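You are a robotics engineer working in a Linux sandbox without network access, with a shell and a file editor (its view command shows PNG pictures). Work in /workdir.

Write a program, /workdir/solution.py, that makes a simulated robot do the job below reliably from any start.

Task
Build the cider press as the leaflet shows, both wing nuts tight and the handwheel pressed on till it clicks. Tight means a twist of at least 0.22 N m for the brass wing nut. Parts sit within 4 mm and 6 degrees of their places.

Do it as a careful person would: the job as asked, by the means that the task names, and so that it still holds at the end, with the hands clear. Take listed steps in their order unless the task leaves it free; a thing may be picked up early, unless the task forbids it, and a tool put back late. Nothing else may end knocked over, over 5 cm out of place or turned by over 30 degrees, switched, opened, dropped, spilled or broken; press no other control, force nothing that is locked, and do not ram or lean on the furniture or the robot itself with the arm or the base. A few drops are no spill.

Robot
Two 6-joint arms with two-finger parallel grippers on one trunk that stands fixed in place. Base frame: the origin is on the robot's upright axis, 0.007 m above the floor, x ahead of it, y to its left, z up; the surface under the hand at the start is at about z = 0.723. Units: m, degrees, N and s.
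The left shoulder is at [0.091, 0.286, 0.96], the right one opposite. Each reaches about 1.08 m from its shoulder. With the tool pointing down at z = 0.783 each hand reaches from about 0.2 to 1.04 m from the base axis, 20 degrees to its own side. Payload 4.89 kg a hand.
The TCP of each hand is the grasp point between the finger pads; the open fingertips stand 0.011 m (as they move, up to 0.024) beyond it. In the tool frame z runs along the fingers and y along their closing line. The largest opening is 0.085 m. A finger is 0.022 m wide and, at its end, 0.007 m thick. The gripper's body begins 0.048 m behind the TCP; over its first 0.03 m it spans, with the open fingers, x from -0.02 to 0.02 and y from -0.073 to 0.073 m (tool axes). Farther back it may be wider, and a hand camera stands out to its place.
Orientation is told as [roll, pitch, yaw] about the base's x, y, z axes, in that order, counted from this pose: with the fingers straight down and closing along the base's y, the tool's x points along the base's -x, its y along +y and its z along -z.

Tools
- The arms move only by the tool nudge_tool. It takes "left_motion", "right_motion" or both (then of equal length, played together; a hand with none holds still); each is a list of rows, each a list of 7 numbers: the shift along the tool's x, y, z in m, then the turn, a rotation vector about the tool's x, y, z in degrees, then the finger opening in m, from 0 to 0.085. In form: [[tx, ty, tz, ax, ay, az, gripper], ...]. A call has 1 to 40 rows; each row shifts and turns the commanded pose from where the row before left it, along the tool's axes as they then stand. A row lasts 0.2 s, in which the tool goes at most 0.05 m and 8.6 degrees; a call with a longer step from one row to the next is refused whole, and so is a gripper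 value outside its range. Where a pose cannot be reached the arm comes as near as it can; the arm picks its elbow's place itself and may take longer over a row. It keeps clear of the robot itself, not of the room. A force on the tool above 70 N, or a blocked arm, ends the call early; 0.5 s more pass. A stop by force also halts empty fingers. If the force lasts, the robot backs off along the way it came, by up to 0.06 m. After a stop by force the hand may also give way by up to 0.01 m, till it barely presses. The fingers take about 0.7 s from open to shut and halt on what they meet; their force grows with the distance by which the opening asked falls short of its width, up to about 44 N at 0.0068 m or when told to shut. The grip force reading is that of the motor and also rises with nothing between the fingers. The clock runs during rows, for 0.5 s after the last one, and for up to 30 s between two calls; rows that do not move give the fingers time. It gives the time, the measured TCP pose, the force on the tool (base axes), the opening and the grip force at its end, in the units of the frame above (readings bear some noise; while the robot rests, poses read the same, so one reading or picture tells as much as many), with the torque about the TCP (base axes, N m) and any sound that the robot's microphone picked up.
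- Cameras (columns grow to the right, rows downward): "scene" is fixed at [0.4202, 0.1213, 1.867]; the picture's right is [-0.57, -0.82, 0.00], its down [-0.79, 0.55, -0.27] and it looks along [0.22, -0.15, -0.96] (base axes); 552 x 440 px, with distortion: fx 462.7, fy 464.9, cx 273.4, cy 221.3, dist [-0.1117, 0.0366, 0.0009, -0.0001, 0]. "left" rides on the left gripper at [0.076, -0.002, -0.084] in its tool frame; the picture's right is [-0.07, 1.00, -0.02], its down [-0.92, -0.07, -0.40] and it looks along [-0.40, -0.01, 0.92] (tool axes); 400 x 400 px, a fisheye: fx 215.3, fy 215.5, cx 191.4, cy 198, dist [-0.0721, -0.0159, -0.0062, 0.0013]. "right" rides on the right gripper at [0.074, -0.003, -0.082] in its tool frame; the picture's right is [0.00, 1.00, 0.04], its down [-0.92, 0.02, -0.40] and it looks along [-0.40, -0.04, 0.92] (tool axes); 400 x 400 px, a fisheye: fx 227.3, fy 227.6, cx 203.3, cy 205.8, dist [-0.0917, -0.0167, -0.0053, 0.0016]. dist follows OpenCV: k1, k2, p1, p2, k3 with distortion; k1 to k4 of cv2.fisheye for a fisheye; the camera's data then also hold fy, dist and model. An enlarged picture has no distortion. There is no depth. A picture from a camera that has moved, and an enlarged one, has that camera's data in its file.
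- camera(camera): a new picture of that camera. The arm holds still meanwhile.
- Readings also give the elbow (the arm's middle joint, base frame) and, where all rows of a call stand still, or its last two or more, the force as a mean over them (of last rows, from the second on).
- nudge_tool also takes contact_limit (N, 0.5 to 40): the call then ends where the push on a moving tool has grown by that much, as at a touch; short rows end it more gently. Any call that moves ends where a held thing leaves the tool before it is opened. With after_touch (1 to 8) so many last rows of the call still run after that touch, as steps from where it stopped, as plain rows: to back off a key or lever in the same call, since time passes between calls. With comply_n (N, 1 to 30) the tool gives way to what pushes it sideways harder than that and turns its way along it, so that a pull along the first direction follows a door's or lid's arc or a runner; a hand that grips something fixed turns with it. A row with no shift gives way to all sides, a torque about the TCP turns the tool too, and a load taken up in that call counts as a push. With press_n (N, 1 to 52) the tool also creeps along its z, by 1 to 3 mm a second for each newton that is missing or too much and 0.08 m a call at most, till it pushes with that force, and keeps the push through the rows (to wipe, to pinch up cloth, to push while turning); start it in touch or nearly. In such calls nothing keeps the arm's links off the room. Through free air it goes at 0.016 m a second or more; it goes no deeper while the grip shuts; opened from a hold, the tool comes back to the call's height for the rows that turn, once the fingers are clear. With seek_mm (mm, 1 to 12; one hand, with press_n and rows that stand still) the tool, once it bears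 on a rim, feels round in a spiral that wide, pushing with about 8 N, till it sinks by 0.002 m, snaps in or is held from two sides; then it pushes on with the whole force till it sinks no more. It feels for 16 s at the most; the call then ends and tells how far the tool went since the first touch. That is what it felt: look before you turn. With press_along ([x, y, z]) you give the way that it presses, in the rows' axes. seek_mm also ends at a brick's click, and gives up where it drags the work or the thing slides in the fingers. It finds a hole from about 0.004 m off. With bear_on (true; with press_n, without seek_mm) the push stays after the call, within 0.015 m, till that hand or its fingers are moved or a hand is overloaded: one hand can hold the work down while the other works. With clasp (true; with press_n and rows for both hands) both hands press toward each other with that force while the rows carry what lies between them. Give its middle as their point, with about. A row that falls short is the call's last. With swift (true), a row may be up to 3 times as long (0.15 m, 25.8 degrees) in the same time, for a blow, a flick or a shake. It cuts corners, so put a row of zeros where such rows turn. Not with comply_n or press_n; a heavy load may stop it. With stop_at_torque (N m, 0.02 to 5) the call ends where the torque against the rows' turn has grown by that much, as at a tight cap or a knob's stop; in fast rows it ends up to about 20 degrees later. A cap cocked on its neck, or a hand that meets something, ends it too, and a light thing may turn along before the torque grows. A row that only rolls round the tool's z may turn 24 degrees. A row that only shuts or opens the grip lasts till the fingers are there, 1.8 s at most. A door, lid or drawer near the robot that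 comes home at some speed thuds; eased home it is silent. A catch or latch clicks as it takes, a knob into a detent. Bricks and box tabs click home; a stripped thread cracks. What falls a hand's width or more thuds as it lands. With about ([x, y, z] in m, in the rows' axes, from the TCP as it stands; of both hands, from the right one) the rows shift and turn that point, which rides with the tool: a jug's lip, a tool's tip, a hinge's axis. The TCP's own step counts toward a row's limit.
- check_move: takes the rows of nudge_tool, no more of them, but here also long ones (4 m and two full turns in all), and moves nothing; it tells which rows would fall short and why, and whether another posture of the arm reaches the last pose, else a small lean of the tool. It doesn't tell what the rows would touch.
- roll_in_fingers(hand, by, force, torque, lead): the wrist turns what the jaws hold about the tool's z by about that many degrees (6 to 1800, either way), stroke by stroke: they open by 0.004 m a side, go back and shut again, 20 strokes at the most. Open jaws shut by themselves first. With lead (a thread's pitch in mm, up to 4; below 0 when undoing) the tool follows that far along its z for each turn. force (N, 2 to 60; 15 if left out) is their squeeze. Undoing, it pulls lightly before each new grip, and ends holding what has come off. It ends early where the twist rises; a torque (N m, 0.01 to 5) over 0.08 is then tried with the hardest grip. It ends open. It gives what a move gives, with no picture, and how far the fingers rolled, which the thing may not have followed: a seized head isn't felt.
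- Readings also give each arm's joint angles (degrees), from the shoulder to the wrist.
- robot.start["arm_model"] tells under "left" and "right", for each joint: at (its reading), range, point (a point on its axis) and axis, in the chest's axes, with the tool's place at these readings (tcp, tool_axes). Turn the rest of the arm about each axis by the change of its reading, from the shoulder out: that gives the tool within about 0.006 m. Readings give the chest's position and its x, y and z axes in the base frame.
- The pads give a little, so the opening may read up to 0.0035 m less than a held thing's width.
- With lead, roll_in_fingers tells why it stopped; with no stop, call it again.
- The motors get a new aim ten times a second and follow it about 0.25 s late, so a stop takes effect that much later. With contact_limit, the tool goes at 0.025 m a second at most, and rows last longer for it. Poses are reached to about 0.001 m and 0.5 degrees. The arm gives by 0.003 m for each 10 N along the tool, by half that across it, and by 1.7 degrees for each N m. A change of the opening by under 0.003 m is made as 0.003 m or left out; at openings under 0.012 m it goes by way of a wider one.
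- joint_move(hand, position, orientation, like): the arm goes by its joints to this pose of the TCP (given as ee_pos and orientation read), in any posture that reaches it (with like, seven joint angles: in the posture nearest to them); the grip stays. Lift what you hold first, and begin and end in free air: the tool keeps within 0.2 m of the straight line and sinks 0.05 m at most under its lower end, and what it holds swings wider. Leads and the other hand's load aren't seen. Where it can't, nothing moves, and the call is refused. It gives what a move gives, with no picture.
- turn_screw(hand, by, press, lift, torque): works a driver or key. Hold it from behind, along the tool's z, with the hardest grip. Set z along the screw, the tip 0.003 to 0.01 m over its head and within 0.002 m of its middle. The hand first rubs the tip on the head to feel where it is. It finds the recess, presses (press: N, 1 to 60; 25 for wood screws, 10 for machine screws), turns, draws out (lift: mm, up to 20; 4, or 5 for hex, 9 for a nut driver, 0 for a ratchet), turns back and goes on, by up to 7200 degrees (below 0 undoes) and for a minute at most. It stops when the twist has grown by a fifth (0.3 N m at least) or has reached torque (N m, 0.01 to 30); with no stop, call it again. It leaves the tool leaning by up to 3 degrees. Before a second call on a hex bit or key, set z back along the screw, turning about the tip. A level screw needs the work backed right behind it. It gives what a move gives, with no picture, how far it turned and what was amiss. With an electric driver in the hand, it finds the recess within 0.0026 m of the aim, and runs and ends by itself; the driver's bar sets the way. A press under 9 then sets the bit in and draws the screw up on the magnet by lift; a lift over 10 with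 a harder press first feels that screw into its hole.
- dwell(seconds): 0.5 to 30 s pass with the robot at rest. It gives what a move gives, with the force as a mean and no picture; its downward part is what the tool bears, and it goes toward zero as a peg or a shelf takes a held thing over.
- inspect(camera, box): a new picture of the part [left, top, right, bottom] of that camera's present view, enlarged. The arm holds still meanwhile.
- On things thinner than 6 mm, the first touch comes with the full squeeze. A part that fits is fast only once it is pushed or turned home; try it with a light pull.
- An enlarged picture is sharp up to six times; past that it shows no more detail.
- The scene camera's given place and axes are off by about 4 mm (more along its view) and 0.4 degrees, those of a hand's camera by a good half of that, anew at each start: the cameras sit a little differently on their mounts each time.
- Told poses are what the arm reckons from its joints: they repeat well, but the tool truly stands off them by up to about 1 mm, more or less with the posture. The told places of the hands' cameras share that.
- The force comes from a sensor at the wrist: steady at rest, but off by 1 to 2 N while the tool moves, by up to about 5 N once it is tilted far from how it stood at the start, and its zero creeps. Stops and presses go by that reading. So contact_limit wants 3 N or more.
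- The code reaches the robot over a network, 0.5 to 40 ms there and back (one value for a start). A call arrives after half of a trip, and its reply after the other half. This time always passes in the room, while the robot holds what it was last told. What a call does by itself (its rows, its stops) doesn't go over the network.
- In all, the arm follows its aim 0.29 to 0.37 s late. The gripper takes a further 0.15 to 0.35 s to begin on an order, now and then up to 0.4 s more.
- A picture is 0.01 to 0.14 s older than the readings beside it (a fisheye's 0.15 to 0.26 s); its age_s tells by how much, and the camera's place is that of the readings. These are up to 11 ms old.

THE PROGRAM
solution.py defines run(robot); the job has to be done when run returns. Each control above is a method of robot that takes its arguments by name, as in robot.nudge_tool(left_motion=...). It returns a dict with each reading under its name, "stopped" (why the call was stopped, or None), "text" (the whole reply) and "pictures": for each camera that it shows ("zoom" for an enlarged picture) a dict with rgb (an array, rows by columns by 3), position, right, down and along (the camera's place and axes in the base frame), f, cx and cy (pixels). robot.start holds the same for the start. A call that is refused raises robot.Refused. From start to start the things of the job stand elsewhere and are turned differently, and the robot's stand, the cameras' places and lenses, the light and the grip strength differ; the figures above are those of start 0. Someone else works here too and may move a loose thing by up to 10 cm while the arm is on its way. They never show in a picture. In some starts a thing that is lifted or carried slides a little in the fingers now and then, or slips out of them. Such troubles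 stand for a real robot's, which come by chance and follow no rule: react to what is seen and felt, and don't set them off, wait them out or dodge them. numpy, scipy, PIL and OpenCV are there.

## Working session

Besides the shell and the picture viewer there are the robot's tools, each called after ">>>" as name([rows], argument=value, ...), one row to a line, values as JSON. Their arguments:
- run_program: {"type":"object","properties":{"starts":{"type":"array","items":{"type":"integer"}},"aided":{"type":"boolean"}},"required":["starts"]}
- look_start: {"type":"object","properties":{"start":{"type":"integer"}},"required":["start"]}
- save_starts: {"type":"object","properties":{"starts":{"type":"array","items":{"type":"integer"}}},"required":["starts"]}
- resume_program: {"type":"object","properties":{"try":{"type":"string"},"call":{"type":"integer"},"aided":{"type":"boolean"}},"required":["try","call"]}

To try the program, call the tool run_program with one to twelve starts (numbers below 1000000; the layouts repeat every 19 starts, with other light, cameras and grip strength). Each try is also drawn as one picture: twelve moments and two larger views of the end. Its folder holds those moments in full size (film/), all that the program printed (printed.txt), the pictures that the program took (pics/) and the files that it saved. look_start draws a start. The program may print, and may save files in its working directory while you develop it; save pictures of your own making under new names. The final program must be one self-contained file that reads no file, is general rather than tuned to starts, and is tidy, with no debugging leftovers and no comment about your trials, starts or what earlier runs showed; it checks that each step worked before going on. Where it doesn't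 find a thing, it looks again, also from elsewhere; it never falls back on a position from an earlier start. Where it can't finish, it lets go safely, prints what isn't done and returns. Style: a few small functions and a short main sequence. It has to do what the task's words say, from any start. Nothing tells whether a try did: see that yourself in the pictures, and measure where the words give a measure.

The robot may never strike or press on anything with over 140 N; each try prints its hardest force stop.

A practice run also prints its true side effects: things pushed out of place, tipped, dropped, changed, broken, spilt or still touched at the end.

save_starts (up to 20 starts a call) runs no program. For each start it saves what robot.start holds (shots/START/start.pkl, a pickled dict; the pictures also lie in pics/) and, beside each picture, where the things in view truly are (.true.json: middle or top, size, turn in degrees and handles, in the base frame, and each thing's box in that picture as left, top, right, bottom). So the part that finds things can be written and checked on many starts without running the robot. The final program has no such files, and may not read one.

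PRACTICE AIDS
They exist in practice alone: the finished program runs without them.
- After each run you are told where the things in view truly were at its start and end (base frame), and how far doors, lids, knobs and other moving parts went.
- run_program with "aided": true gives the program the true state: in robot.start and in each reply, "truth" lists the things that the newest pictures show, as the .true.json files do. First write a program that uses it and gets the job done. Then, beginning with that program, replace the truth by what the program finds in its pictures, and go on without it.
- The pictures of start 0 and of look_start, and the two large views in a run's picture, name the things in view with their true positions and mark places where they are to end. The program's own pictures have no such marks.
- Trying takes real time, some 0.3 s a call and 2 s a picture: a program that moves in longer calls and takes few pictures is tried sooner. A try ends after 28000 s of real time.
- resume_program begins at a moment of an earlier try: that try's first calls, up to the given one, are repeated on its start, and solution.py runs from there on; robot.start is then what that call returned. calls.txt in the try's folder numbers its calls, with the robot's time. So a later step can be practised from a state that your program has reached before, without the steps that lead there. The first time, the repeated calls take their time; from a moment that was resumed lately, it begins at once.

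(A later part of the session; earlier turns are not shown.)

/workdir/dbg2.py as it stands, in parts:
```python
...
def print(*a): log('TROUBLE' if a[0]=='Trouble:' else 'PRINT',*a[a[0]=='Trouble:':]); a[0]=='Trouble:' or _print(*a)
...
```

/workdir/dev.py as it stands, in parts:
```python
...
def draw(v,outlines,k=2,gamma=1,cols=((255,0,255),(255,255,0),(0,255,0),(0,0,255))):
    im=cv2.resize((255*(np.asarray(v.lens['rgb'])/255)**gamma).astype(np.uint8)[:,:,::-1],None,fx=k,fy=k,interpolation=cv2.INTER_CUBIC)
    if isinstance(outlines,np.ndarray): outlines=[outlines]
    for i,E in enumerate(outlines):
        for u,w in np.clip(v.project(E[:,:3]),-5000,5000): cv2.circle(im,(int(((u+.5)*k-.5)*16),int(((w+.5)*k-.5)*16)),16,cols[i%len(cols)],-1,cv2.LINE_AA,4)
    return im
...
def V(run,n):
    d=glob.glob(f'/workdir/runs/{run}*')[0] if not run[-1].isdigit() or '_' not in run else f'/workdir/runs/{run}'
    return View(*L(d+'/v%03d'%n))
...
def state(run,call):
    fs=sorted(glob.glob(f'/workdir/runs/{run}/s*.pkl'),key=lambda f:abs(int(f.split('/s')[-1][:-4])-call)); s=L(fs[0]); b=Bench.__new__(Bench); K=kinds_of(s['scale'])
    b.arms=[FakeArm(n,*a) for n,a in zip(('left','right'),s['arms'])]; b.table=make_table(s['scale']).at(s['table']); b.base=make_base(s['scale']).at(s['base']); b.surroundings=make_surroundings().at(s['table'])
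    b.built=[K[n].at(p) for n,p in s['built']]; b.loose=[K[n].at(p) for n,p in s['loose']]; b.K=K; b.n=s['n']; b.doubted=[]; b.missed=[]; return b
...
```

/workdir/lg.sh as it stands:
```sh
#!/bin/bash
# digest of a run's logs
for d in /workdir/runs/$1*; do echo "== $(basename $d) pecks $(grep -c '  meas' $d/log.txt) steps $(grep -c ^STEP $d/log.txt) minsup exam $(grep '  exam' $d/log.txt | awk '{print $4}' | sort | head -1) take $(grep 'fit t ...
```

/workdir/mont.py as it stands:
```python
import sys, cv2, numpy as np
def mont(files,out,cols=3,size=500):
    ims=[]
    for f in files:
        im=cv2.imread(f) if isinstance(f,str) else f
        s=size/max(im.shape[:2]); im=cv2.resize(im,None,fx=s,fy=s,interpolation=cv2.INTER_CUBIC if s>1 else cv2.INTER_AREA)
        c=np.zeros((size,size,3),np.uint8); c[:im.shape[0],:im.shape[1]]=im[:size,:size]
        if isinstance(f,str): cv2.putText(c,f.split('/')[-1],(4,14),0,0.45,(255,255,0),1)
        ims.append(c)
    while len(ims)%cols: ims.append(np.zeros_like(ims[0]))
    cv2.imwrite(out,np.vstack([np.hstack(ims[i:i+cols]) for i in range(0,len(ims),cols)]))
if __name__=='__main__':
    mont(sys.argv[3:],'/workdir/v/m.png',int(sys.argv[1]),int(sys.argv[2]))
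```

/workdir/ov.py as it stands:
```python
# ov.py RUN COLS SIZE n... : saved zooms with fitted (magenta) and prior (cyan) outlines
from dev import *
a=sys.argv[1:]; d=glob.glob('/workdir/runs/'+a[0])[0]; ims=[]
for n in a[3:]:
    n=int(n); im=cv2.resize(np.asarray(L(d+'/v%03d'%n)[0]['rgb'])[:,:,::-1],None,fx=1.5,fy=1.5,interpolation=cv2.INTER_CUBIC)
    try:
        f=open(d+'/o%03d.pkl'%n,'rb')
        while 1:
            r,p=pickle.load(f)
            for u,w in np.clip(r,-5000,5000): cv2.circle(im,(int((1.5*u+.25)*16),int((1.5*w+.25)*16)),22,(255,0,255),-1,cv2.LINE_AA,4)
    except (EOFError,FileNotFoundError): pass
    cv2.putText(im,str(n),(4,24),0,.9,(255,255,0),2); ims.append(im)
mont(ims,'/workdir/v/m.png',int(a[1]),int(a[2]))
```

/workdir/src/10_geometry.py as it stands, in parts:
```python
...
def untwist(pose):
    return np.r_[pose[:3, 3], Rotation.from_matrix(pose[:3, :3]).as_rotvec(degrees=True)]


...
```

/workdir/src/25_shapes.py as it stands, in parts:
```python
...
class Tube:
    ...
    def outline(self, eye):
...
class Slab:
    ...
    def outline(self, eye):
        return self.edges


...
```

>>> run_program(starts=[111,112,113,114,115,116])

```text
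start 111: the program ran to its end; ended at 2107 s after 866 calls; force stops 0; side effects: none; picture: runs/029_start111/film.png
truly, at the start (base frame, m): drain plate middle [0.885, 0.411, 0.76], turned -72.0 degrees; black foot hoop middle [0.918, 0.611, 0.763], turned -40.0 degrees; steel top hoop middle [0.988, -0.159, 0.755], turned -70.0 degrees; screw beam middle [0.978, 0.231, 0.791], turned -93.0 degrees; oak stave middle [0.727, 0.386, 0.796], turned -74.0 degrees; oak stave middle [0.718, 0.464, 0.796], turned 87.0 degrees; oak stave middle [0.731, 0.521, 0.796], turned 95.0 degrees; oak stave middle [0.778, 0.431, 0.796], turned 94.0 degrees; oak stave middle [0.808, 0.466, 0.796], turned -83.0 degrees; oak stave middle [0.767, 0.537, 0.796], turned 100.0 degrees; oak stave middle [0.751, 0.038, 0.796], turned 108.0 degrees; oak stave middle [0.759, -0.042, 0.796], turned -71.0 degrees; oak stave middle [0.78, -0.078, 0.796], turned 95.0 degrees; oak stave middle [0.808, 0.019, 0.796], turned 97.0 degrees; oak stave middle [0.807, -0.016, 0.796], turned 108.0 degrees; oak stave middle [0.811, -0.086, 0.796], turned 101.0 degrees
truly, at the end (base frame, m): drain plate middle [0.82, 0.226, 0.778], turned -98.0 degrees; black foot hoop middle [0.819, 0.227, 0.781], turned -93.0 degrees; steel top hoop middle [0.819, 0.227, 0.857], turned -35.0 degrees; screw beam middle [0.82, 0.226, 0.914], turned -85.0 degrees; oak stave middle [0.779, 0.261, 0.814], turned 50.0 degrees; oak stave middle [0.77, 0.209, 0.814], turned -70.0 degrees; oak stave middle [0.811, 0.174, 0.814], turned -10.0 degrees; oak stave middle [0.829, 0.28, 0.814], turned 169.0 degrees; oak stave middle [0.855, 0.268, 0.814], turned -40.0 degrees; oak stave middle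 [0.802, 0.277, 0.814], turned 20.0 degrees; oak stave middle [0.873, 0.217, 0.814], turned 80.0 degrees; oak stave middle [0.861, 0.192, 0.814], turned -130.0 degrees; oak stave middle [0.838, 0.176, 0.814], turned -160.0 degrees; oak stave middle [0.785, 0.186, 0.814], turned 139.0 degrees; oak stave middle [0.871, 0.244, 0.814], turned -71.0 degrees; oak stave middle [0.767, 0.236, 0.814], turned -100.0 degrees
The press is built.

start 112: the program ran to its end; ended at 1978 s after 791 calls; force stops 0; side effects: none; picture: runs/029_start112/film.png
truly, at the start (base frame, m): drain plate middle [0.867, 0.377, 0.75], turned -170.0 degrees; black foot hoop middle [0.849, 0.568, 0.75], turned -23.0 degrees; steel top hoop middle [0.848, -0.287, 0.745], turned 24.0 degrees; screw beam middle [0.899, 0.142, 0.781], turned -71.0 degrees; oak stave middle [0.668, 0.324, 0.786], turned 95.0 degrees; oak stave middle [0.694, 0.392, 0.786], turned 89.0 degrees; oak stave middle [0.679, 0.44, 0.786], turned -91.0 degrees; oak stave middle [0.771, 0.304, 0.786], turned 81.0 degrees; oak stave middle [0.732, 0.395, 0.786], turned 107.0 degrees; oak stave middle [0.752, 0.432, 0.786], turned 89.0 degrees; oak stave middle [0.669, -0.058, 0.786], turned 96.0 degrees; oak stave middle [0.685, -0.109, 0.786], turned 91.0 degrees; oak stave middle [0.684, -0.179, 0.786], turned 89.0 degrees; oak stave middle [0.716, -0.055, 0.786], turned 104.0 degrees; oak stave middle [0.742, -0.123, 0.786], turned 89.0 degrees; oak stave middle [0.741, -0.18, 0.786], turned 90.0 degrees
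truly, at the end (base frame, m): drain plate middle [0.756, 0.126, 0.768], turned 174.0 degrees; black foot hoop middle [0.757, 0.127, 0.771], turned -80.0 degrees; steel top hoop middle [0.756, 0.126, 0.849], turned 32.0 degrees; screw beam middle [0.757, 0.126, 0.906], turned -91.0 degrees; oak stave middle [0.703, 0.113, 0.804], turned 104.0 degrees; oak stave middle [0.718, 0.165, 0.804], turned 44.0 degrees; oak stave middle [0.717, 0.088, 0.804], turned 134.0 degrees; oak stave middle [0.796, 0.164, 0.804], turned -46.0 degrees; oak stave middle [0.771, 0.179, 0.804], turned 164.0 degrees; oak stave middle [0.809, 0.139, 0.804], turned 104.0 degrees; oak stave middle [0.704, 0.141, 0.804], turned 74.0 degrees; oak stave middle [0.769, 0.073, 0.804], turned -166.0 degrees; oak stave middle [0.741, 0.073, 0.804], turned 164.0 degrees; oak stave middle [0.743, 0.179, 0.804], turned -166.0 degrees; oak stave middle [0.808, 0.111, 0.804], turned 74.0 degrees; oak stave middle [0.794, 0.087, 0.804], turned 44.0 degrees
The press is built.

start 113: the program ran to its end; ended at 1708 s after 686 calls; force stops 0; side effects: none; picture: runs/029_start113/film.png
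truly, at the start (base frame, m): drain plate middle [0.904, 0.253, 0.756], turned 126.0 degrees; black foot hoop middle [0.993, 0.402, 0.756], turned -131.0 degrees; steel top hoop middle [0.913, -0.418, 0.751], turned -13.0 degrees; screw beam middle [0.986, -0.016, 0.788], turned -59.0 degrees; oak stave middle [0.74, 0.172, 0.794], turned 83.0 degrees; oak stave middle [0.77, 0.23, 0.794], turned -94.0 degrees; oak stave middle [0.789, 0.274, 0.794], turned 90.0 degrees; oak stave middle [0.807, 0.155, 0.794], turned 93.0 degrees; oak stave middle [0.844, 0.223, 0.794], turned 87.0 degrees; oak stave middle [0.83, 0.285, 0.794], turned 87.0 degrees; oak stave middle [0.733, -0.213, 0.794], turned 81.0 degrees; oak stave middle [0.748, -0.278, 0.794], turned 87.0 degrees; oak stave middle [0.745, -0.343, 0.794], turned -93.0 degrees; oak stave middle [0.808, -0.223, 0.794], turned 87.0 degrees; oak stave middle [0.805, -0.28, 0.794], turned 87.0 degrees; oak stave middle [0.803, -0.324, 0.794], turned 87.0 degrees
truly, at the end (base frame, m): drain plate middle [0.806, -0.029, 0.774], turned 109.0 degrees; black foot hoop middle [0.807, -0.029, 0.778], turned -149.0 degrees; steel top hoop middle [0.806, -0.029, 0.857], turned 14.0 degrees; screw beam middle [0.806, -0.028, 0.915], turned -92.0 degrees; oak stave middle [0.794, 0.026, 0.812], turned -167.0 degrees; oak stave middle [0.766, -0.066, 0.812], turned -48.0 degrees; oak stave middle [0.824, 0.025, 0.812], turned 162.0 degrees; oak stave middle [0.79, -0.082, 0.812], turned 162.0 degrees; oak stave middle [0.861, -0.017, 0.812], turned 103.0 degrees; oak stave middle [0.848, 0.009, 0.812], turned 132.0 degrees; oak stave middle [0.77, 0.013, 0.812], turned 42.0 degrees; oak stave middle [0.752, -0.041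, 0.812], turned -77.0 degrees; oak stave middle [0.753, -0.012, 0.812], turned 73.0 degrees; oak stave middle [0.86, -0.046, 0.812], turned -108.0 degrees; oak stave middle [0.844, -0.07, 0.812], turned 42.0 degrees; oak stave middle [0.819, -0.083, 0.812], turned 13.0 degrees
The press is built.

start 114: the program ran to its end; ended at 1235 s after 516 calls; force stops 0; side effects: none; picture: runs/029_start114/film.png
truly, at the start (base frame, m): drain plate middle [0.847, 0.181, 0.748], turned -119.0 degrees; black foot hoop middle [0.875, 0.337, 0.751], turned -79.0 degrees; steel top hoop middle [0.83, -0.452, 0.742], turned -153.0 degrees; screw beam middle [0.894, -0.01, 0.78], turned -84.0 degrees; oak stave middle [0.672, 0.188, 0.786], turned 89.0 degrees; oak stave middle [0.673, 0.24, 0.786], turned 88.0 degrees; oak stave middle [0.657, 0.306, 0.786], turned -87.0 degrees; oak stave middle [0.71, 0.194, 0.786], turned -107.0 degrees; oak stave middle [0.713, 0.252, 0.786], turned 76.0 degrees; oak stave middle [0.717, 0.318, 0.786], turned 82.0 degrees; oak stave middle [0.637, -0.205, 0.786], turned 93.0 degrees; oak stave middle [0.641, -0.273, 0.786], turned 92.0 degrees; oak stave middle [0.658, -0.329, 0.786], turned 89.0 degrees; oak stave middle [0.719, -0.229, 0.786], turned 90.0 degrees; oak stave middle [0.718, -0.272, 0.786], turned 85.0 degrees; oak stave middle [0.717, -0.34, 0.786], turned 92.0 degrees
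truly, at the end (base frame, m): drain plate middle [0.743, -0.015, 0.766], turned -119.0 degrees; black foot hoop middle [0.743, -0.016, 0.77], turned -127.0 degrees; steel top hoop middle [0.848, -0.454, 0.741], turned -153.0 degrees; screw beam middle [0.903, -0.009, 0.78], turned -83.0 degrees; oak stave middle [0.703, -0.055, 0.804], turned -45.0 degrees; oak stave middle [0.758, 0.039, 0.804], turned 165.0 degrees; oak stave middle [0.662, -0.386, 0.786], turned -17.0 degrees; oak stave middle [0.798, -0.002, 0.804], turned -75.0 degrees; oak stave middle [0.728, -0.07, 0.804], turned -15.0 degrees; oak stave middle [0.784, 0.024, 0.804], turned 135.0 degrees; oak stave middle [0.689, -0.03, 0.804], turned 105.0 degrees; oak stave middle [0.729, 0.039, 0.804], turned -165.0 degrees; oak stave middle [0.689, -0.001, 0.804], turned -106.0 degrees; oak stave middle [0.783, -0.056, 0.804], turned -135.0 degrees; oak stave middle [0.798, -0.031, 0.804], turned -105.0 degrees; oak stave middle [0.758, -0.07, 0.804], turned -165.0 degrees
Not done: oak stave, steel top hoop, screw beam, wing nut, wing nut, handwheel

start 115: the program ran to its end; ended at 1761 s after 686 calls; force stops 0; side effects: none; picture: runs/029_start115/film.png
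truly, at the start (base frame, m): drain plate middle [0.909, 0.45, 0.748], turned 53.0 degrees; black foot hoop middle [0.8, 0.584, 0.752], turned -47.0 degrees; steel top hoop middle [0.882, -0.18, 0.743], turned 95.0 degrees; screw beam middle [0.939, 0.197, 0.78], turned 98.0 degrees; oak stave middle [0.712, 0.373, 0.786], turned 89.0 degrees; oak stave middle [0.73, 0.423, 0.786], turned 97.0 degrees; oak stave middle [0.713, 0.489, 0.786], turned 89.0 degrees; oak stave middle [0.752, 0.376, 0.786], turned 80.0 degrees; oak stave middle [0.77, 0.43, 0.786], turned 89.0 degrees; oak stave middle [0.745, 0.487, 0.786], turned 72.0 degrees; oak stave middle [0.706, -0.022, 0.786], turned -93.0 degrees; oak stave middle [0.706, -0.08, 0.786], turned 89.0 degrees; oak stave middle [0.705, -0.138, 0.786], turned 90.0 degrees; oak stave middle [0.771, 0.006, 0.786], turned 71.0 degrees; oak stave middle [0.742, -0.071, 0.786], turned 102.0 degrees; oak stave middle [0.74, -0.146, 0.786], turned 78.0 degrees
truly, at the end (base frame, m): drain plate middle [0.777, 0.175, 0.767], turned 22.0 degrees; black foot hoop middle [0.777, 0.175, 0.77], turned -107.0 degrees; steel top hoop middle [0.777, 0.174, 0.85], turned 49.0 degrees; screw beam middle [0.776, 0.174, 0.908], turned 90.0 degrees; oak stave middle [0.737, 0.214, 0.804], turned 44.0 degrees; oak stave middle [0.791, 0.228, 0.804], turned -16.0 degrees; oak stave middle [0.737, 0.136, 0.804], turned -45.0 degrees; oak stave middle [0.831, 0.189, 0.804], turned 105.0 degrees; oak stave middle [0.816, 0.214, 0.804], turned 134.0 degrees; oak stave middle [0.723, 0.161, 0.804], turned -76.0 degrees; oak stave middle [0.816, 0.135, 0.804], turned -135.0 degrees; oak stave middle [0.723, 0.189, 0.804], turned -105.0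 degrees; oak stave middle [0.761, 0.12, 0.804], turned 164.0 degrees; oak stave middle [0.831, 0.159, 0.804], turned -105.0 degrees; oak stave middle [0.763, 0.228, 0.804], turned -166.0 degrees; oak stave middle [0.791, 0.12, 0.804], turned 14.0 degrees
The press is built.

start 116: the program ran to its end; ended at 2888 s after 1163 calls; force stops 0; side effects: none; picture: runs/029_start116/film.png
truly, at the start (base frame, m): drain plate middle [0.953, 0.299, 0.76], turned -19.0 degrees; black foot hoop middle [0.975, 0.492, 0.761], turned -54.0 degrees; steel top hoop middle [0.947, -0.233, 0.755], turned 35.0 degrees; screw beam middle [0.963, 0.056, 0.791], turned 49.0 degrees; oak stave middle [0.761, 0.263, 0.797], turned -93.0 degrees; oak stave middle [0.743, 0.326, 0.797], turned -107.0 degrees; oak stave middle [0.77, 0.386, 0.797], turned -92.0 degrees; oak stave middle [0.801, 0.255, 0.797], turned 85.0 degrees; oak stave middle [0.799, 0.326, 0.797], turned 84.0 degrees; oak stave middle [0.811, 0.393, 0.797], turned 84.0 degrees; oak stave middle [0.731, -0.134, 0.797], turned 86.0 degrees; oak stave middle [0.728, -0.175, 0.797], turned -97.0 degrees; oak stave middle [0.718, -0.257, 0.797], turned 99.0 degrees; oak stave middle [0.788, -0.123, 0.797], turned 86.0 degrees; oak stave middle [0.757, -0.171, 0.797], turned 96.0 degrees; oak stave middle [0.779, -0.235, 0.797], turned 86.0 degrees
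truly, at the end (base frame, m): drain plate middle [0.824, 0.063, 0.778], turned -36.0 degrees; black foot hoop middle [0.824, 0.063, 0.781], turned -58.0 degrees; steel top hoop middle [0.967, -0.233, 0.755], turned 37.0 degrees; screw beam middle [0.973, 0.056, 0.791], turned 53.0 degrees; oak stave middle [0.841, 0.115, 0.814], turned 162.0 degrees; oak stave middle [0.813, 0.116, 0.814], turned -168.0 degrees; oak stave middle [0.875, 0.046, 0.814], turned 72.0 degrees; oak stave middle [0.788, 0.103, 0.814], turned -138.0 degrees; oak stave middle [0.877, 0.074, 0.814], turned 102.0 degrees; oak stave middle [0.864, 0.1, 0.814], turned 132.0 degrees; oak stave middle [0.792, -0.032, 0.77], turned 101.0 degrees; oak stave middle [0.773, 0.08, 0.814], turned -108.0 degrees; oak stave middle [0.774, -0.27, 0.752], turned 85.0 degrees; oak stave middle [0.86, 0.023, 0.814], turned 42.0 degrees; oak stave middle [0.836, 0.01, 0.814], turned -168.0 degrees; oak stave middle [0.808, 0.011, 0.814], turned -18.0 degrees
Not done: oak stave, oak stave, steel top hoop, screw beam, wing nut, wing nut, handwheel
```

```bash
cd /workdir; cp -r src bak/src029; ./lg.sh 029 1 14
```

```text
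== 029_start111 pecks 19 steps 24 minsup exam 0.46 take 0.40 seated 0.30/0.46 0.46/0.36 0.58/0.36 
  mv take l #407 [1052.9  369.5  840. ] dz 0.1 F [ 0.1 -1.9  0.3] Tz 0.15 w 0.0  
TROUBLE the fingers didn't get the oak stave
  mv take l #465 [1046.6  366.9  839.7] dz -0.6 F [ 0.2 -1.7  0.5] Tz 0.14 w 0.0  
END real 2925
== 029_start112 pecks 19 steps 23 minsup exam 0.66 take 0.68 seated 0.37/0.46 0.52/0.36 0.57/0.36 
  mv travel l #191 [780.5 -76.5 960. ] dz 0.2 F [0.5 0.4 0.8] Tz 0.0 w 0.0  the held thing left the tool; the commanded pose  thud
TROUBLE the left hand was stopped in row 8 (left hand): the held thing left the tool; the commanded pose is now the measured one
  mv travel l #503 [657.7 481.6 804.3] dz -0.5 F [ 0.  -0.6  0.1] Tz 0.03 w 0.0  the held thing left the tool; the commanded pose  
TROUBLE the left hand was stopped in row 16 (left hand): the held thing left the tool; the commanded pose is now the measured one
END real 2533
== 029_start113 pecks 19 steps 22 minsup exam 0.70 take 0.67 seated 0.33/0.46 0.61/0.36 0.63/0.36 
END real 2295
== 029_start114 pecks 13 steps 17 minsup exam 0.68 take 0.54 seated 0.69/0.36 0.89/0.36 sup 
  mv travel l #331 [801.7 301.3 865.9] dz -188.1 F [-0.1 -0.1  0.1] Tz 0.0 w 0.0  the held thing left the tool; the commanded pose  
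TROUBLE the left hand was stopped in row 1 (left hand): the held thing left the tool; the commanded pose is now the measured one
  mv leave_edge r #406 [ 741.7 -329.2  856.2] dz 0.3 F [-0.9  0.  -0.4] Tz -0.02 w 0.0  the held thing left the tool; the commanded pose  
TROUBLE the right hand was stopped in row 8 (right hand): the held thing left the tool; the commanded pose is now the measured one
  mv travel l #488 [ 603.1 -364.5  990. ] dz -140.0 F [ 1.6  1.5 -0.7] Tz -0.18 w 22.3   left hand out of reach, approached as fa
TROUBLE the left hand didn't arrive
  mv travel l #492 [ 604.1 -359.4  989.7] dz -76.6 F [ 1.4  0.6 -0.3] Tz -0.1 w 85.3   left hand out of reach, approached as fa
  mv travel l #494 [ 604.1 -359.4  989.7] dz -76.6 F [ 1.6  0.6 -0.5] Tz -0.1 w 85.3   left hand out of reach, approached as fa
  mv travel l #496 [ 604.1 -359.4  989.7] dz -76.6 F [ 1.4  0.5 -0.5] Tz -0.08 w 85.3   left hand out of reach, approached as fa
  mv travel l #498 [ 604.1 -359.4  989.7] dz -76.6 F [ 1.2  0.9 -0.4] Tz -0.11 w 85.3   left hand out of reach, approached as fa
  mv travel l #500 [ 604.1 -359.4  989.7] dz -76.6 F [ 1.4  0.6 -0.4] Tz -0.1 w 85.3   left hand out of reach, approached as fa
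  mv travel l #502 [ 604.1 -359.4  989.7] dz -76.6 F [ 1.8  0.6 -0.4] Tz -0.09 w 85.3   left hand out of reach, approached as fa
  mv travel l #504 [ 604.1 -359.4  989.7] dz -76.6 F [ 1.3  0.8 -0.5] Tz -0.12 w 85.3   left hand out of reach, approached as fa
  mv travel l #506 [ 604.1 -359.5  989.7] dz -76.6 F [ 1.3  0.9 -0.3] Tz -0.13 w 85.3   left hand out of reach, approached as fa
END real 1399
== 029_start115 pecks 19 steps 21 minsup exam 0.70 take 0.71 seated 0.36/0.46 0.57/0.36 0.60/0.36 
END real 2389
== 029_start116 pecks 12 steps 29 minsup exam 0.46 take 0.65 seated 0.62/0.36 0.86/0.36 sup 
  mv travel l #122 [876.2 211.9 928.6] dz 0.1 F [0.9 0.2 0.2] Tz 0.0 w 0.0  the held thing left the tool; the commanded pose  thud
TROUBLE the left hand was stopped in row 13 (left hand): the held thing left the tool; the commanded pose is now the measured one
  mv leave_edge r #330 [ 847.1 -240.9  861.8] dz -0.5 F [-0.2 -0.1 -0.2] Tz -0.01 w 0.0  the held thing left the tool; the commanded pose  
TROUBLE the right hand was stopped in row 8 (right hand): the held thing left the tool; the commanded pose is now the measured one
  mv take r #424 [ 818.4 -274.2  788. ] dz 13.1 F [-0.4  0.9  0.8] Tz 0.04 w 33.1 touch 
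TROUBLE the fingers didn't get the oak stave
  mv take r #506 [ 791.6 -277.6  785. ] dz 4.7 F [-0.4  0.6  1.9] Tz -0.02 w 33.1 touch 
  mv take r #562 [ 738.  -266.5  783.5] dz 10.0 F [ 0.8 -0.7 -0.5] Tz 0.09 w 32.8 touch 
  mv take r #618 [ 752.8 -268.5  783.3] dz 10.0 F [-0.4  0.2  1.7] Tz -0.01 w 33.1 touch 
  mv take r #675 [ 785.6 -242.1  787.3] dz 0.1 F [-0.8 -0.4 -1.6] Tz -0.04 w 0.0  
  mv take l #757 [ 727.7 -266.   785.1] dz 10.2 F [-2.4  1.1  0.9] Tz -0.06 w 28.4 touch 
  mv travel r #853 [ 770.7   39.6 1049. ] dz 1.2 F [-0.7  0.3  0.7] Tz -0.02 w 0.0  the held thing left the tool; the commanded pose  thud
TROUBLE the right hand was stopped in row 10 (right hand): the held thing left the tool; the commanded pose is now the measured one
  mv take r #904 [ 816.  -271.8  784.6] dz 9.7 F [-0.2  0.9  2.6] Tz 0.04 w 33.1 touch 
END real 4596
```

```bash
cd /workdir && grep -v "fit \|base sup\|  meas\|mv seat" runs/029_start114/log.txt | awk '/#406/{f=1} f' | cut -c1-230 | head -30
```

```text
  mv leave_edge r #406 [ 741.7 -329.2  856.2] dz 0.3 F [-0.9  0.  -0.4] Tz -0.02 w 0.0  the held thing left the tool; the commanded pose  
TROUBLE the right hand was stopped in row 8 (right hand): the held thing left the tool; the commanded pose is now the measured one
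SWEEP 143 7 of 7 oa63[68, 253, 9, 89] wi81[-66, -448, -3, 123] wi70[-135, 259, -3, 1]
STEP 12 oak stave call 450 real 1228
  exam 163 sup 0.71 [ 0.6 -1.7  0.5] tilt 1
 plan right c8 w10/22 tilt 1/0 spin 87/-51 from [ -49. -322.    1.   -1.   -0.   90.] FINAL
  mv take r #458 [ 673.2 -332.9  828.8] dz -0.1 F [-0.6 -0.1 -0.3] Tz -0.03 w 9.6  
  mv travel r #461 [688.6   0.1 880.7] dz -0.3 F [ 0.  -0.4 -0.7] Tz -0.01 w 9.6  
  seated 168 oak s sup 0.76/0.36 [ 0.2  0.1 -0.4  0.1  0.1  1.8]
STEP 13 oak stave call 472 real 1310
  exam 170 sup 0.86 [0.2 0.8 1.4] tilt 90
 plan left c30 w10/22 tilt 45/45 spin -80/-26 from [ 75. 203.  10. -63. -73. -64.] [ -60. -375.    0.    0.    0.  165.]
  mv take l #481 [806.2 282.1 763.2] dz 0.1 F [-0.3  3.9  0.9] Tz -0.05 w 9.6  
  mv travel l #483 [ 644.8 -381.9  844.9] dz 0.0 F [ 1.6  1.3 -0.9] Tz -0.16 w 9.6  
  mv set_down l #484 [ 645.5 -381.1  829.2] dz 3.3 F [1.9 1.1 0.1] Tz -0.16 w 9.6 touch 
STEP 13 oak stave call 486 real 1371
  mv travel l #487 [ 604.7 -368.7  989.2] dz -140.8 F [ 1.4  1.4 -0.7] Tz -0.16 w 22.3   left hand out of reach, approached as fa
  mv travel l #488 [ 603.1 -364.5  990. ] dz -140.0 F [ 1.6  1.5 -0.7] Tz -0.18 w 22.3   left hand out of reach, approached as fa
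TROUBLE the left hand didn't arrive
  mv let_go l #490 [ 603.  -364.4  989.9] dz -42.5 F [ 1.4  0.9 -0.1] Tz -0.12 w 34.5   left hand out of reach, approached as fa
  mv travel l #491 [ 603.  -364.5  989.9] dz -76.4 F [ 1.2  0.8 -0.2] Tz -0.11 w 85.3   left hand out of reach, approached as fa
  mv travel l #492 [ 604.1 -359.4  989.7] dz -76.6 F [ 1.4  0.6 -0.3] Tz -0.1 w 85.3   left hand out of reach, approached as fa
TROUBLE the left hand didn't arrive
  mv travel l #493 [ 604.1 -359.4  989.7] dz -76.6 F [ 1.3  0.8 -0.4] Tz -0.12 w 85.3   left hand out of reach, approached as fa
  mv travel l #494 [ 604.1 -359.4  989.7] dz -76.6 F [ 1.6  0.6 -0.5] Tz -0.1 w 85.3   left hand out of reach, approached as fa
TROUBLE the left hand didn't arrive
  mv travel l #495 [ 604.1 -359.4  989.7] dz -76.6 F [ 1.6  0.7 -0.3] Tz -0.11 w 85.3   left hand out of reach, approached as fa
  mv travel l #496 [ 604.1 -359.4  989.7] dz -76.6 F [ 1.4  0.5 -0.5] Tz -0.08 w 85.3   left hand out of reach, approached as fa
TROUBLE the left hand didn't arrive
  mv travel l #497 [ 604.1 -359.5  989.7] dz -76.6 F [ 1.4  0.5 -0.5] Tz -0.08 w 85.3   left hand out of reach, approached as fa
```

```bash
cd /workdir && grep -v "fit sw\|base sup\|  meas\|mv seat" runs/029_start116/log.txt | awk '/#330/{f=1} f' | grep -v "mv travel.*w [0-9.]*  $" | cut -c1-200 | head -120
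```

```text
  mv leave_edge r #330 [ 847.1 -240.9  861.8] dz -0.5 F [-0.2 -0.1 -0.2] Tz -0.01 w 0.0  the held thing left the tool; the commanded pose  
TROUBLE the right hand was stopped in row 8 (right hand): the held thing left the tool; the commanded pose is now the measured one
SWEEP 129 10 of 11 oa46[209, 187, 0, 86] oa47[-11, 254, 30, 92] wi55[-125, -277, -4, 92] oa47[-31, -250, 51, 1] oa64[-10, -337, 4, 90] wi71[-110, 420, -4, 91] oa73[101, 116, 10, 90] oa79[36, -230, 20,
  seated 149 oak s sup 0.22/0.46 [-0.1 -0.5  0.  -0.6 -0.5  1.4]
STEP 8 oak stave call 378 real 1155
  exam 151 sup 0.77 [ 0.7 -0.6 -0.1] tilt 89
 plan left c25 w9/21 tilt 44/45 spin -129/-61 from [133.  77.   9. -96.  46.  98.] FINAL
  fit take 153 sup 0.78 [-0.2  0.6  0.1]
  mv take l #387 [894.8 209.7 774.8] dz 0.2 F [ 0.  -0.4  1.4] Tz 0.07 w 9.2  
  seated 156 oak s sup 0.56/0.36 [-0.1 -0.1  0.3 -0.4 -0.1 -0.2]
  seated 158 oak s sup 0.16/0.46 [-0.1  0.4  0.1 -0.3  0.1  0.7]
STEP 9 oak stave call 403 real 1222
  exam 160 sup 0.57 [ 0.4 -0.1 -0.1] tilt 102
 plan right c34 w9/21 tilt 18/60 spin -14/20 from [  79. -208.    9.   99.   29. -126.] [ -60. -375.    0.    0.    0.  135.]
  fit take 162 sup 0.79 [-0.3 -0.5  0. ]
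  mv take r #412 [ 814.1 -175.1  793.5] dz 0.4 F [-0.3  0.2 -0.8] Tz -0.01 w 9.2  
  mv set_down r #415 [ 735.3 -318.9  818.5] dz 4.0 F [-0.5  0.7  0.7] Tz -0.02 w 9.2 touch 
STEP 9 oak stave call 417 real 1278
  exam 163 sup 0.66 [-0.2 -0.3  0.1] tilt 90
 plan right c43 w21/33 tilt 30/60 spin 3/-70 from [ -60. -337.    3.   71.   68.   70.] [  65. -240.    0.    0.    0.  165.]
  fit take 165 sup 0.86 [ 0.1 -0.1  0.2]
  mv take r #424 [ 818.4 -274.2  788. ] dz 13.1 F [-0.4  0.9  0.8] Tz 0.04 w 33.1 touch 
TROUBLE the fingers didn't get the oak stave
SWEEP 166 9 of 10 oa48[219, -149, 2, 87] oa48[-7, 269, 9, 90] wi52[-125, -275, -4, 90] oa45[-33, -251, 50, 4] oa61[16, -359, 11, 80] wi78[-110, 421, -4, 90]
  seated 186 oak s sup 0.15/0.46 [-0.2  0.6  0.2 -0.1  0.1  0.9]
STEP 9 oak stave call 472 real 1508
  exam 188 sup 0.78 [ 0.3 -0.2 -0.2] tilt 0
 plan right c11 w9/21 tilt 0/0 spin 48/8 from [ -61. -373.   -1.    0.   -0.  135.] FINAL
  fit take 190 sup 0.68 [-0.2 -0.5  0.3]
  mv take r #481 [ 721.3 -303.1  849.7] dz 0.0 F [-0.2  0.1  0.4] Tz -0.01 w 9.2  
  seated 193 oak s sup 0.68/0.36 [-0.1  0.2 -0.3  0.4  0.3 -0.7]
  seated 195 oak s sup 0.24/0.46 [ 0.1 -0.1 -0.6  0.6 -0.3 -0.2]
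STEP 10 oak stave call 498 real 1575
  exam 197 sup 0.80 [ 0.2 -0.5  0.4] tilt 80
 plan right c31 w21/33 tilt 22/60 spin -95/-7 from [  30. -406.    4.  -79.  -18.    7.] [  65. -330.    0.    0.    0.  -75.]
  fit take 199 sup 0.95 [-0.4 -0.  -0. ]
  mv take r #506 [ 791.6 -277.6  785. ] dz 4.7 F [-0.4  0.6  1.9] Tz -0.02 w 33.1 touch 
TROUBLE the fingers didn't get the oak stave
SWEEP 200 8 of 9 oa55[16, -357, 10, 98] wi41[220, 233, -3, 1] oa57[-13, -334, 4, 90] oa58[10, -255, 16, 89] oa49[-33, -250, 49, 5] wi73[-110, 423, -3, 90]
  seated 220 oak s sup 0.26/0.46 [ 0.1  0.  -0.2  0.7 -0.4 -0.2]
STEP 10 oak stave call 554 real 1859
  exam 222 sup 0.78 [-0.2 -0.4  0.7] tilt 90
 plan right c39 w21/33 tilt 45/45 spin 5/10 from [  36. -335.    4.  -70.  -68.   70.] [ -60. -375.    0.    0.    0.   75.]
  fit take 224 sup 0.92 [ 0.7 -0.4  0.1]
  mv take r #562 [ 738.  -266.5  783.5] dz 10.0 F [ 0.8 -0.7 -0.5] Tz 0.09 w 32.8 touch 
TROUBLE the fingers didn't get the oak stave
SWEEP 225 8 of 9 oa38[-33, -186, 45, 1] oa56[-13, -334, 4, 90] oa58[16, -357, 11, 99] wi43[221, 233, -4, 6] oa47[-33, -249, 49, 4] wi80[-110, 423, -4, 90]
  seated 245 oak s sup 0.22/0.46 [ 0.   0.2 -0.5  0.5 -0.2 -0.1]
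STEP 10 oak stave call 610 real 2163
  exam 247 sup 0.78 [ 0.2 -0.5  0.4] tilt 90
 plan right c27 w21/33 tilt 1/0 spin 6/-34 from [  36. -335.    4.  -69.  -70.   68.] [ 100. -205.    4.  -42. -101.  101.]
  fit take 249 sup 0.94 [-0.2 -0.3  0.3]
  mv take r #618 [ 752.8 -268.5  783.3] dz 10.0 F [-0.4  0.2  1.7] Tz -0.01 w 33.1 touch 
TROUBLE the fingers didn't get the oak stave
SWEEP 250 8 of 9 oa55[-13, -334, 4, 90] wi42[221, 233, -4, 6] oa43[-34, -249, 49, 5] oa59[16, -357, 11, 98] oa69[10, -255, 19, 93] wi80[-110, 423, -4, 91]
  seated 270 oak s sup 0.24/0.46 [ 0.2  0.1 -0.4  0.4 -0.3  0.2]
STEP 10 oak stave call 666 real 2464
  exam 272 sup 0.46 [-1.1 -6.2  1.8] tilt 90
 plan right c35 w9/21 tilt 52/45 spin 79/-47 from [   7. -212.   21.   54.  -90.   92.] FINAL
  fit take 274 sup 0.70 [-0.8 -0.9  0.2]
  mv take r #675 [ 785.6 -242.1  787.3] dz 0.1 F [-0.8 -0.4 -1.6] Tz -0.04 w 0.0  
TROUBLE the fingers didn't get the oak stave
SWEEP 275 8 of 9 oa39[-33, -186, 48, 1] oa56[-12, -334, 3, 90] oa57[16, -357, 11, 99] wi46[221, 233, -5, 5] wi75[-110, 423, -5, 90]
  seated 295 oak s sup 0.27/0.46 [ 0.  -0.2 -0.4  0.4 -0.3 -0.4]
STEP 10 oak stave call 723 real 2738
  exam 297 sup 0.74 [-0.3 -0.5 -1.2] tilt 8
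 plan right c8 w9/21 tilt 8/0 spin -79/-46 from [ -45. -248.    0.   -7.    6.  -88.] FINAL
  fit take 299 sup 0.68 [-0.6  0.4 -0.6]
  mv take r #732 [ 758.4 -181.1  836.5] dz -0.2 F [-0.5 -0.7  0.8] Tz 0.19 w 9.5  
  seated 302 oak s sup 0.56/0.36 [-0.3 -0.1  0.2 -0.4 -0.1 -0.1]
  seated 304 oak s sup 0.11/0.46 [-0.  -0.1  0.4  0.1  0.3  0.4]
STEP 11 oak stave call 748 real 2800
  exam 306 sup 0.75 [-0.1 -0.7  0.8] tilt 90
 plan left c47 w21/28 tilt 30/60 spin -33/-53 from [  36. -335.    5.   70.  -70.  -70.] [-60. 375.   0.   0.   0.  15.]
  fit take 308 sup 0.72 [-0.1 -0.5  0.1]
  mv take l #757 [ 727.7 -266.   785.1] dz 10.2 F [-2.4  1.1  0.9] Tz -0.06 w 28.4 touch 
TROUBLE the fingers didn't get the oak stave
SWEEP 309 7 of 8 oa39[-32, -230, 51, 3] oa43[-33, -207, 47, 2] wi43[222, 232, -5, 6] oa66[16, -357, 11, 100] wi83[-110, 423, -3, 89]
  seated 329 oak s sup 0.21/0.46 [ 0.  -0.  -0.2  0.1 -0.1  0.4]
STEP 11 oak stave call 804 real 3118
  exam 331 sup 0.69 [ 0.1 -0.7  0.8] tilt 100
 plan right c31 w21/33 tilt 22/60 spin -93/-7 from [  30. -404.    4.   25. -110. -133.] [  65. -330.    0.    0.    0.  105.]
  fit take 333 sup 0.92 [-0.5  0.1  0. ]
  mv take r #813 [ 787.4 -260.1  784.8] dz 0.5 F [-1.3 -0.2  2.9] Tz 0.0 w 20.9  
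  mv set_down r #816 [ 832.9 -273.3  837.9] dz 5.6 F [ 0.9 -1.2 -0.2] Tz 0.21 w 20.9 touch 
STEP 11 oak stave call 818 real 3174
  exam 334 sup 0.86 [-1.   0.8 -0.6] tilt 0
 plan right c9 w9/21 tilt 5/5 spin 83/40 from [  64. -329.   -1.    0.   -0.  104.] FINAL
  fit take 336 sup 0.81 [-0.2 -0.6  0.2]
  mv take r #826 [ 849.  -269.7  836.4] dz -0.2 F [-0.2  0.   0.8] Tz -0.01 w 9.2  
  seated 339 oak s sup 0.63/0.36 [-0.1 -0.2  0.   0.1  0.2 -0.2]
  seated 341 oak s sup 0.23/0.46 [ 0.2  0.   0.4 -0.3  0.   0.3]
STEP 12 oak stave call 842 real 3238
  exam 343 sup 0.72 [-4.3 -0.7  0.9] tilt 6
 plan right c15 w9/21 tilt 6/0 spin -72/-78 from [ -43. -209.   -1.    3.    6.   88.] FINAL
  fit take 345 sup 0.65 [-1.5  0.3 -0.2]
  mv take r #851 [ 761.5 -139.6  863.3] dz -0.0 F [-4.8  0.1  1.3] Tz 0.7 w 10.1  
  mv travel r #853 [ 770.7   39.6 1049. ] dz 1.2 F [-0.7  0.3  0.7] Tz -0.02 w 0.0  the held thing left the tool; the commanded pose  thud
TROUBLE the right hand was stopped in row 10 (right hand): the held thing left the tool; the commanded pose is now the measured one
SWEEP 346 6 of 7 oa62[-37, -275, 5, 90] oa63[-11, -334, 3, 91] wi50[221, 233, -4, 5] wi76[-110, 423, -4, 89]
STEP 12 oak stave call 897 real 3440
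  exam 366 sup 0.74 [-0.5 -0.6  1.1] tilt 90
 plan right c47 w21/33 tilt 30/60 spin 6/-2 from [ -60. -334.    4.   68.   70.   67.] [  65. -240.    0.    0.    0.  105.]
  fit take 368 sup 0.95 [-0.3 -0.3 -0.1]
  mv take r #904 [ 816.  -271.8  784.6] dz 9.7 F [-0.2  0.9  2.6] Tz 0.04 w 33.1 touch 
TROUBLE the fingers didn't get the oak stave
SWEEP 369 6 of 7 oa56[-37, -274, 6, 89] wi45[221, 233, -5, 6] oa64[-11, -334, 3, 90] wi77[-110, 423, -4, 91]
STEP 12 oak stave call 949 real 3650
  exam 389 sup 0.75 [-0.1 -0.2  0.4] tilt 90
 plan right c20 w21/33 tilt 2/0 spin 7/35 from [ -60. -334.    4.   68.   70.   67.] [-117. -122.    4.   76.   58.   58.]
  fit take 391 sup 0.95 [ 0.1 -0.5  0.1]
  mv take r #956 [ 807.6 -271.   784.3] dz 11.0 F [-0.1  0.1  1.6] Tz -0.02 w 32.8 touch 
TROUBLE the fingers didn't get the oak stave
SWEEP 392 6 of 7 oa57[-37, -274, 6, 87] wi43[222, 233, -5, 6] oa66[-11, -334, 4, 90] wi79[-110, 423, -4, 90]
STEP 12 oak stave call 1000 real 3882
  exam 412 sup 0.69 [-0.2 -0.3  0. ] tilt 90
 plan right c21 w21/33 tilt 1/0 spin 6/36 from [ -60. -334.    4.   69.   69.   68.] [-117. -122.    4.   76.   58.   58.]
  fit take 414 sup 0.82 [-0.4 -0.6  0.1]
  mv take r #1007 [ 800.5 -271.   784. ] dz 10.8 F [-0.1 -0.1  2.2] Tz -0.02 w 32.8 touch 
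TROUBLE the fingers didn't get the oak stave
```

```bash
cd /workdir && python ov.py 029_start116 3 500 224 247 248 343 345 412 && echo ok
```

```text
ok
```

View /workdir/v/m.png

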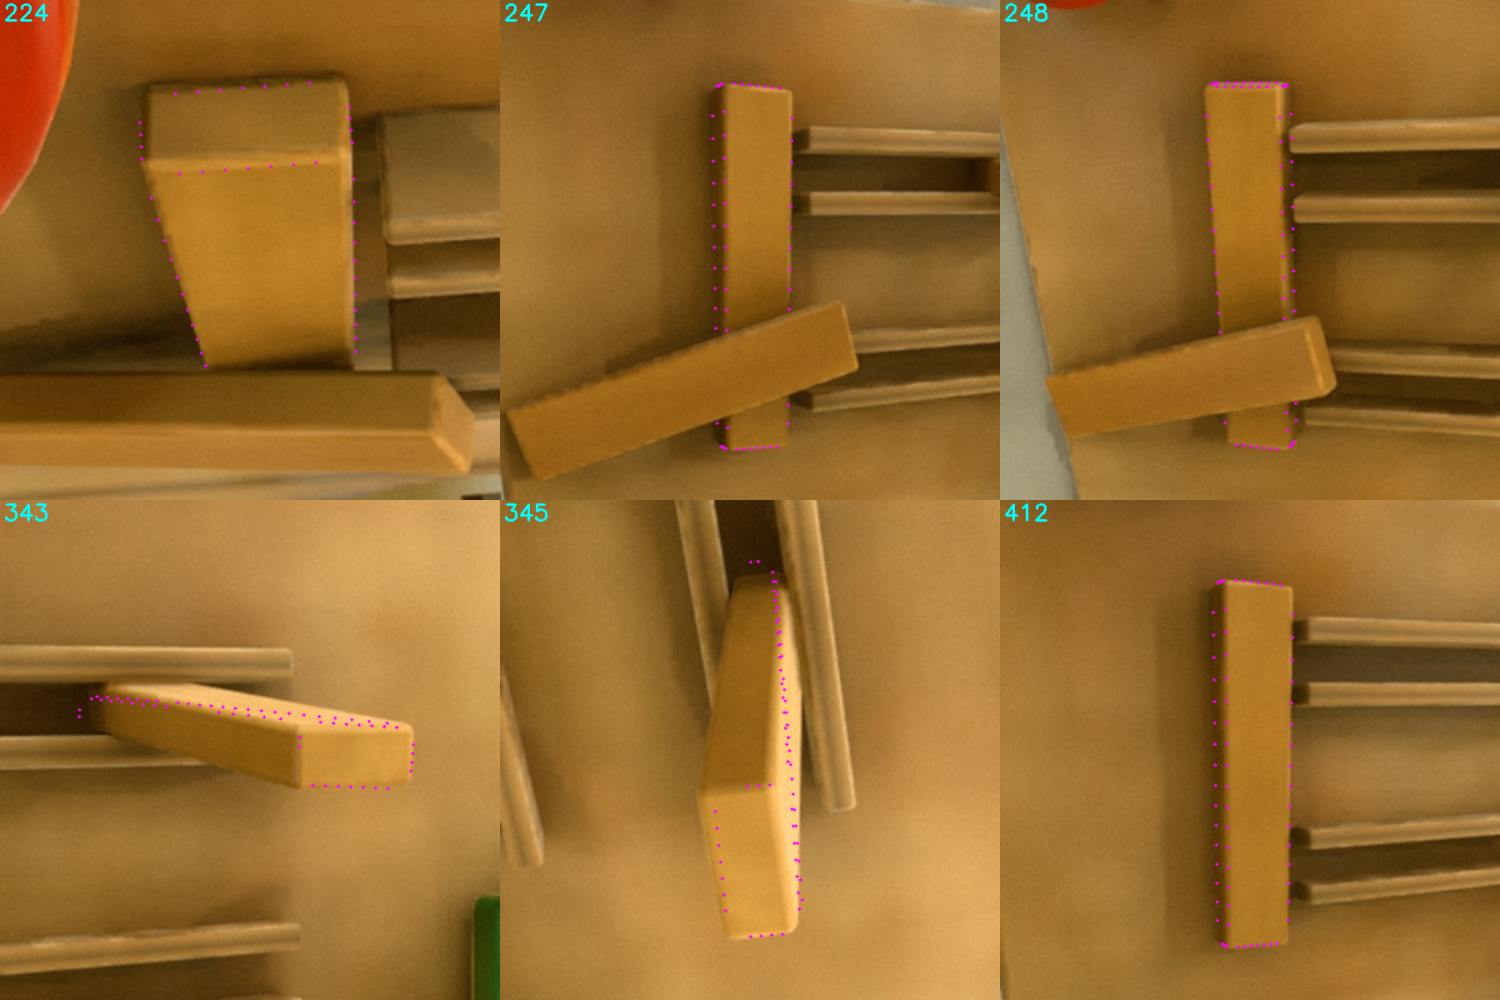

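```bash
cd /workdir && export OMP_NUM_THREADS=1 && grep "fit sweep" runs/029_*/log.txt | cut -c1-100 | head -40; cat > t42.py <<'E'
from dev import *
run='029_start116'
b=state(run,1000)
ims=[]
for n in (412,413,343,344):
    v=V(run,n); ims.append(draw(v,b.table.outline(v)))
mont(ims,'v/m.png',2,600)
print(b.table.scale, untwist(b.table.pose))
E
python t42.py
```

```text
runs/029_start111/log.txt:  fit sweep 13 sup 0.34 [-0.9 -0.3 -0. ]
runs/029_start111/log.txt:  fit sweep 151 sup 0.39 [ 0.4  0.4 -0. ]
runs/029_start111/log.txt:  fit sweep 176 sup 0.39 [-0.   0.1  0. ]
runs/029_start112/log.txt:  fit sweep 13 sup 0.31 [-0.9  1.   0.2]
runs/029_start112/log.txt:  fit sweep 71 sup 0.34 [-0.1  0.   0. ]
runs/029_start112/log.txt:  fit sweep 171 sup 0.34 [ 0.1 -0.3 -0. ]
runs/029_start113/log.txt:  fit sweep 13 sup 0.39 [-2.7 -0.2  0.1]
runs/029_start114/log.txt:  fit sweep 13 sup 0.35 [-0.7  0.8 -0. ]
runs/029_start114/log.txt:  fit sweep 113 sup 0.38 [-0.   0.2  0. ]
runs/029_start114/log.txt:  fit sweep 143 sup 0.22 [ 0.9 -0.6 -0.4]
runs/029_start115/log.txt:  fit sweep 13 sup 0.37 [-0.9 -0.7  0.1]
runs/029_start116/log.txt:  fit sweep 13 sup 0.36 [-0.8 -0.4  0. ]
runs/029_start116/log.txt:  fit sweep 50 sup 0.40 [-0.   0.2  0. ]
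runs/029_start116/log.txt:  fit sweep 129 sup 0.23 [-0.1 -1.4 -0. ]
runs/029_start116/log.txt:  fit sweep 166 sup 0.21 [ 0.2 -1.1 -0. ]
runs/029_start116/log.txt:  fit sweep 200 sup 0.22 [ 0.1 -1.9  0. ]
runs/029_start116/log.txt:  fit sweep 225 sup 0.20 [-0.  -0.1 -0. ]
runs/029_start116/log.txt:  fit sweep 250 sup 0.22 [-0.1 -0.2 -0. ]
runs/029_start116/log.txt:  fit sweep 275 sup 0.22 [ 0.1  0.2 -0. ]
runs/029_start116/log.txt:  fit sweep 309 sup 0.21 [0.1 0.4 0.1]
runs/029_start116/log.txt:  fit sweep 346 sup 0.23 [-0.   0.2 -0. ]
runs/029_start116/log.txt:  fit sweep 369 sup 0.24 [-0.1 -0.2 -0. ]
runs/029_start116/log.txt:  fit sweep 392 sup 0.21 [-0.2 -0.2 -0. ]
runs/029_start116/log.txt:  fit sweep 415 sup 0.23 [ 0.4 -0.1  0. ]
runs/029_start116/log.txt:  fit sweep 438 sup 0.24 [-0.2  0.1 -0. ]
runs/029_start116/log.txt:  fit sweep 461 sup 0.25 [-0.1  0.2  0. ]
0.9792651695873449 [809.93  63.36 747.97   0.     0.    -4.34]
```

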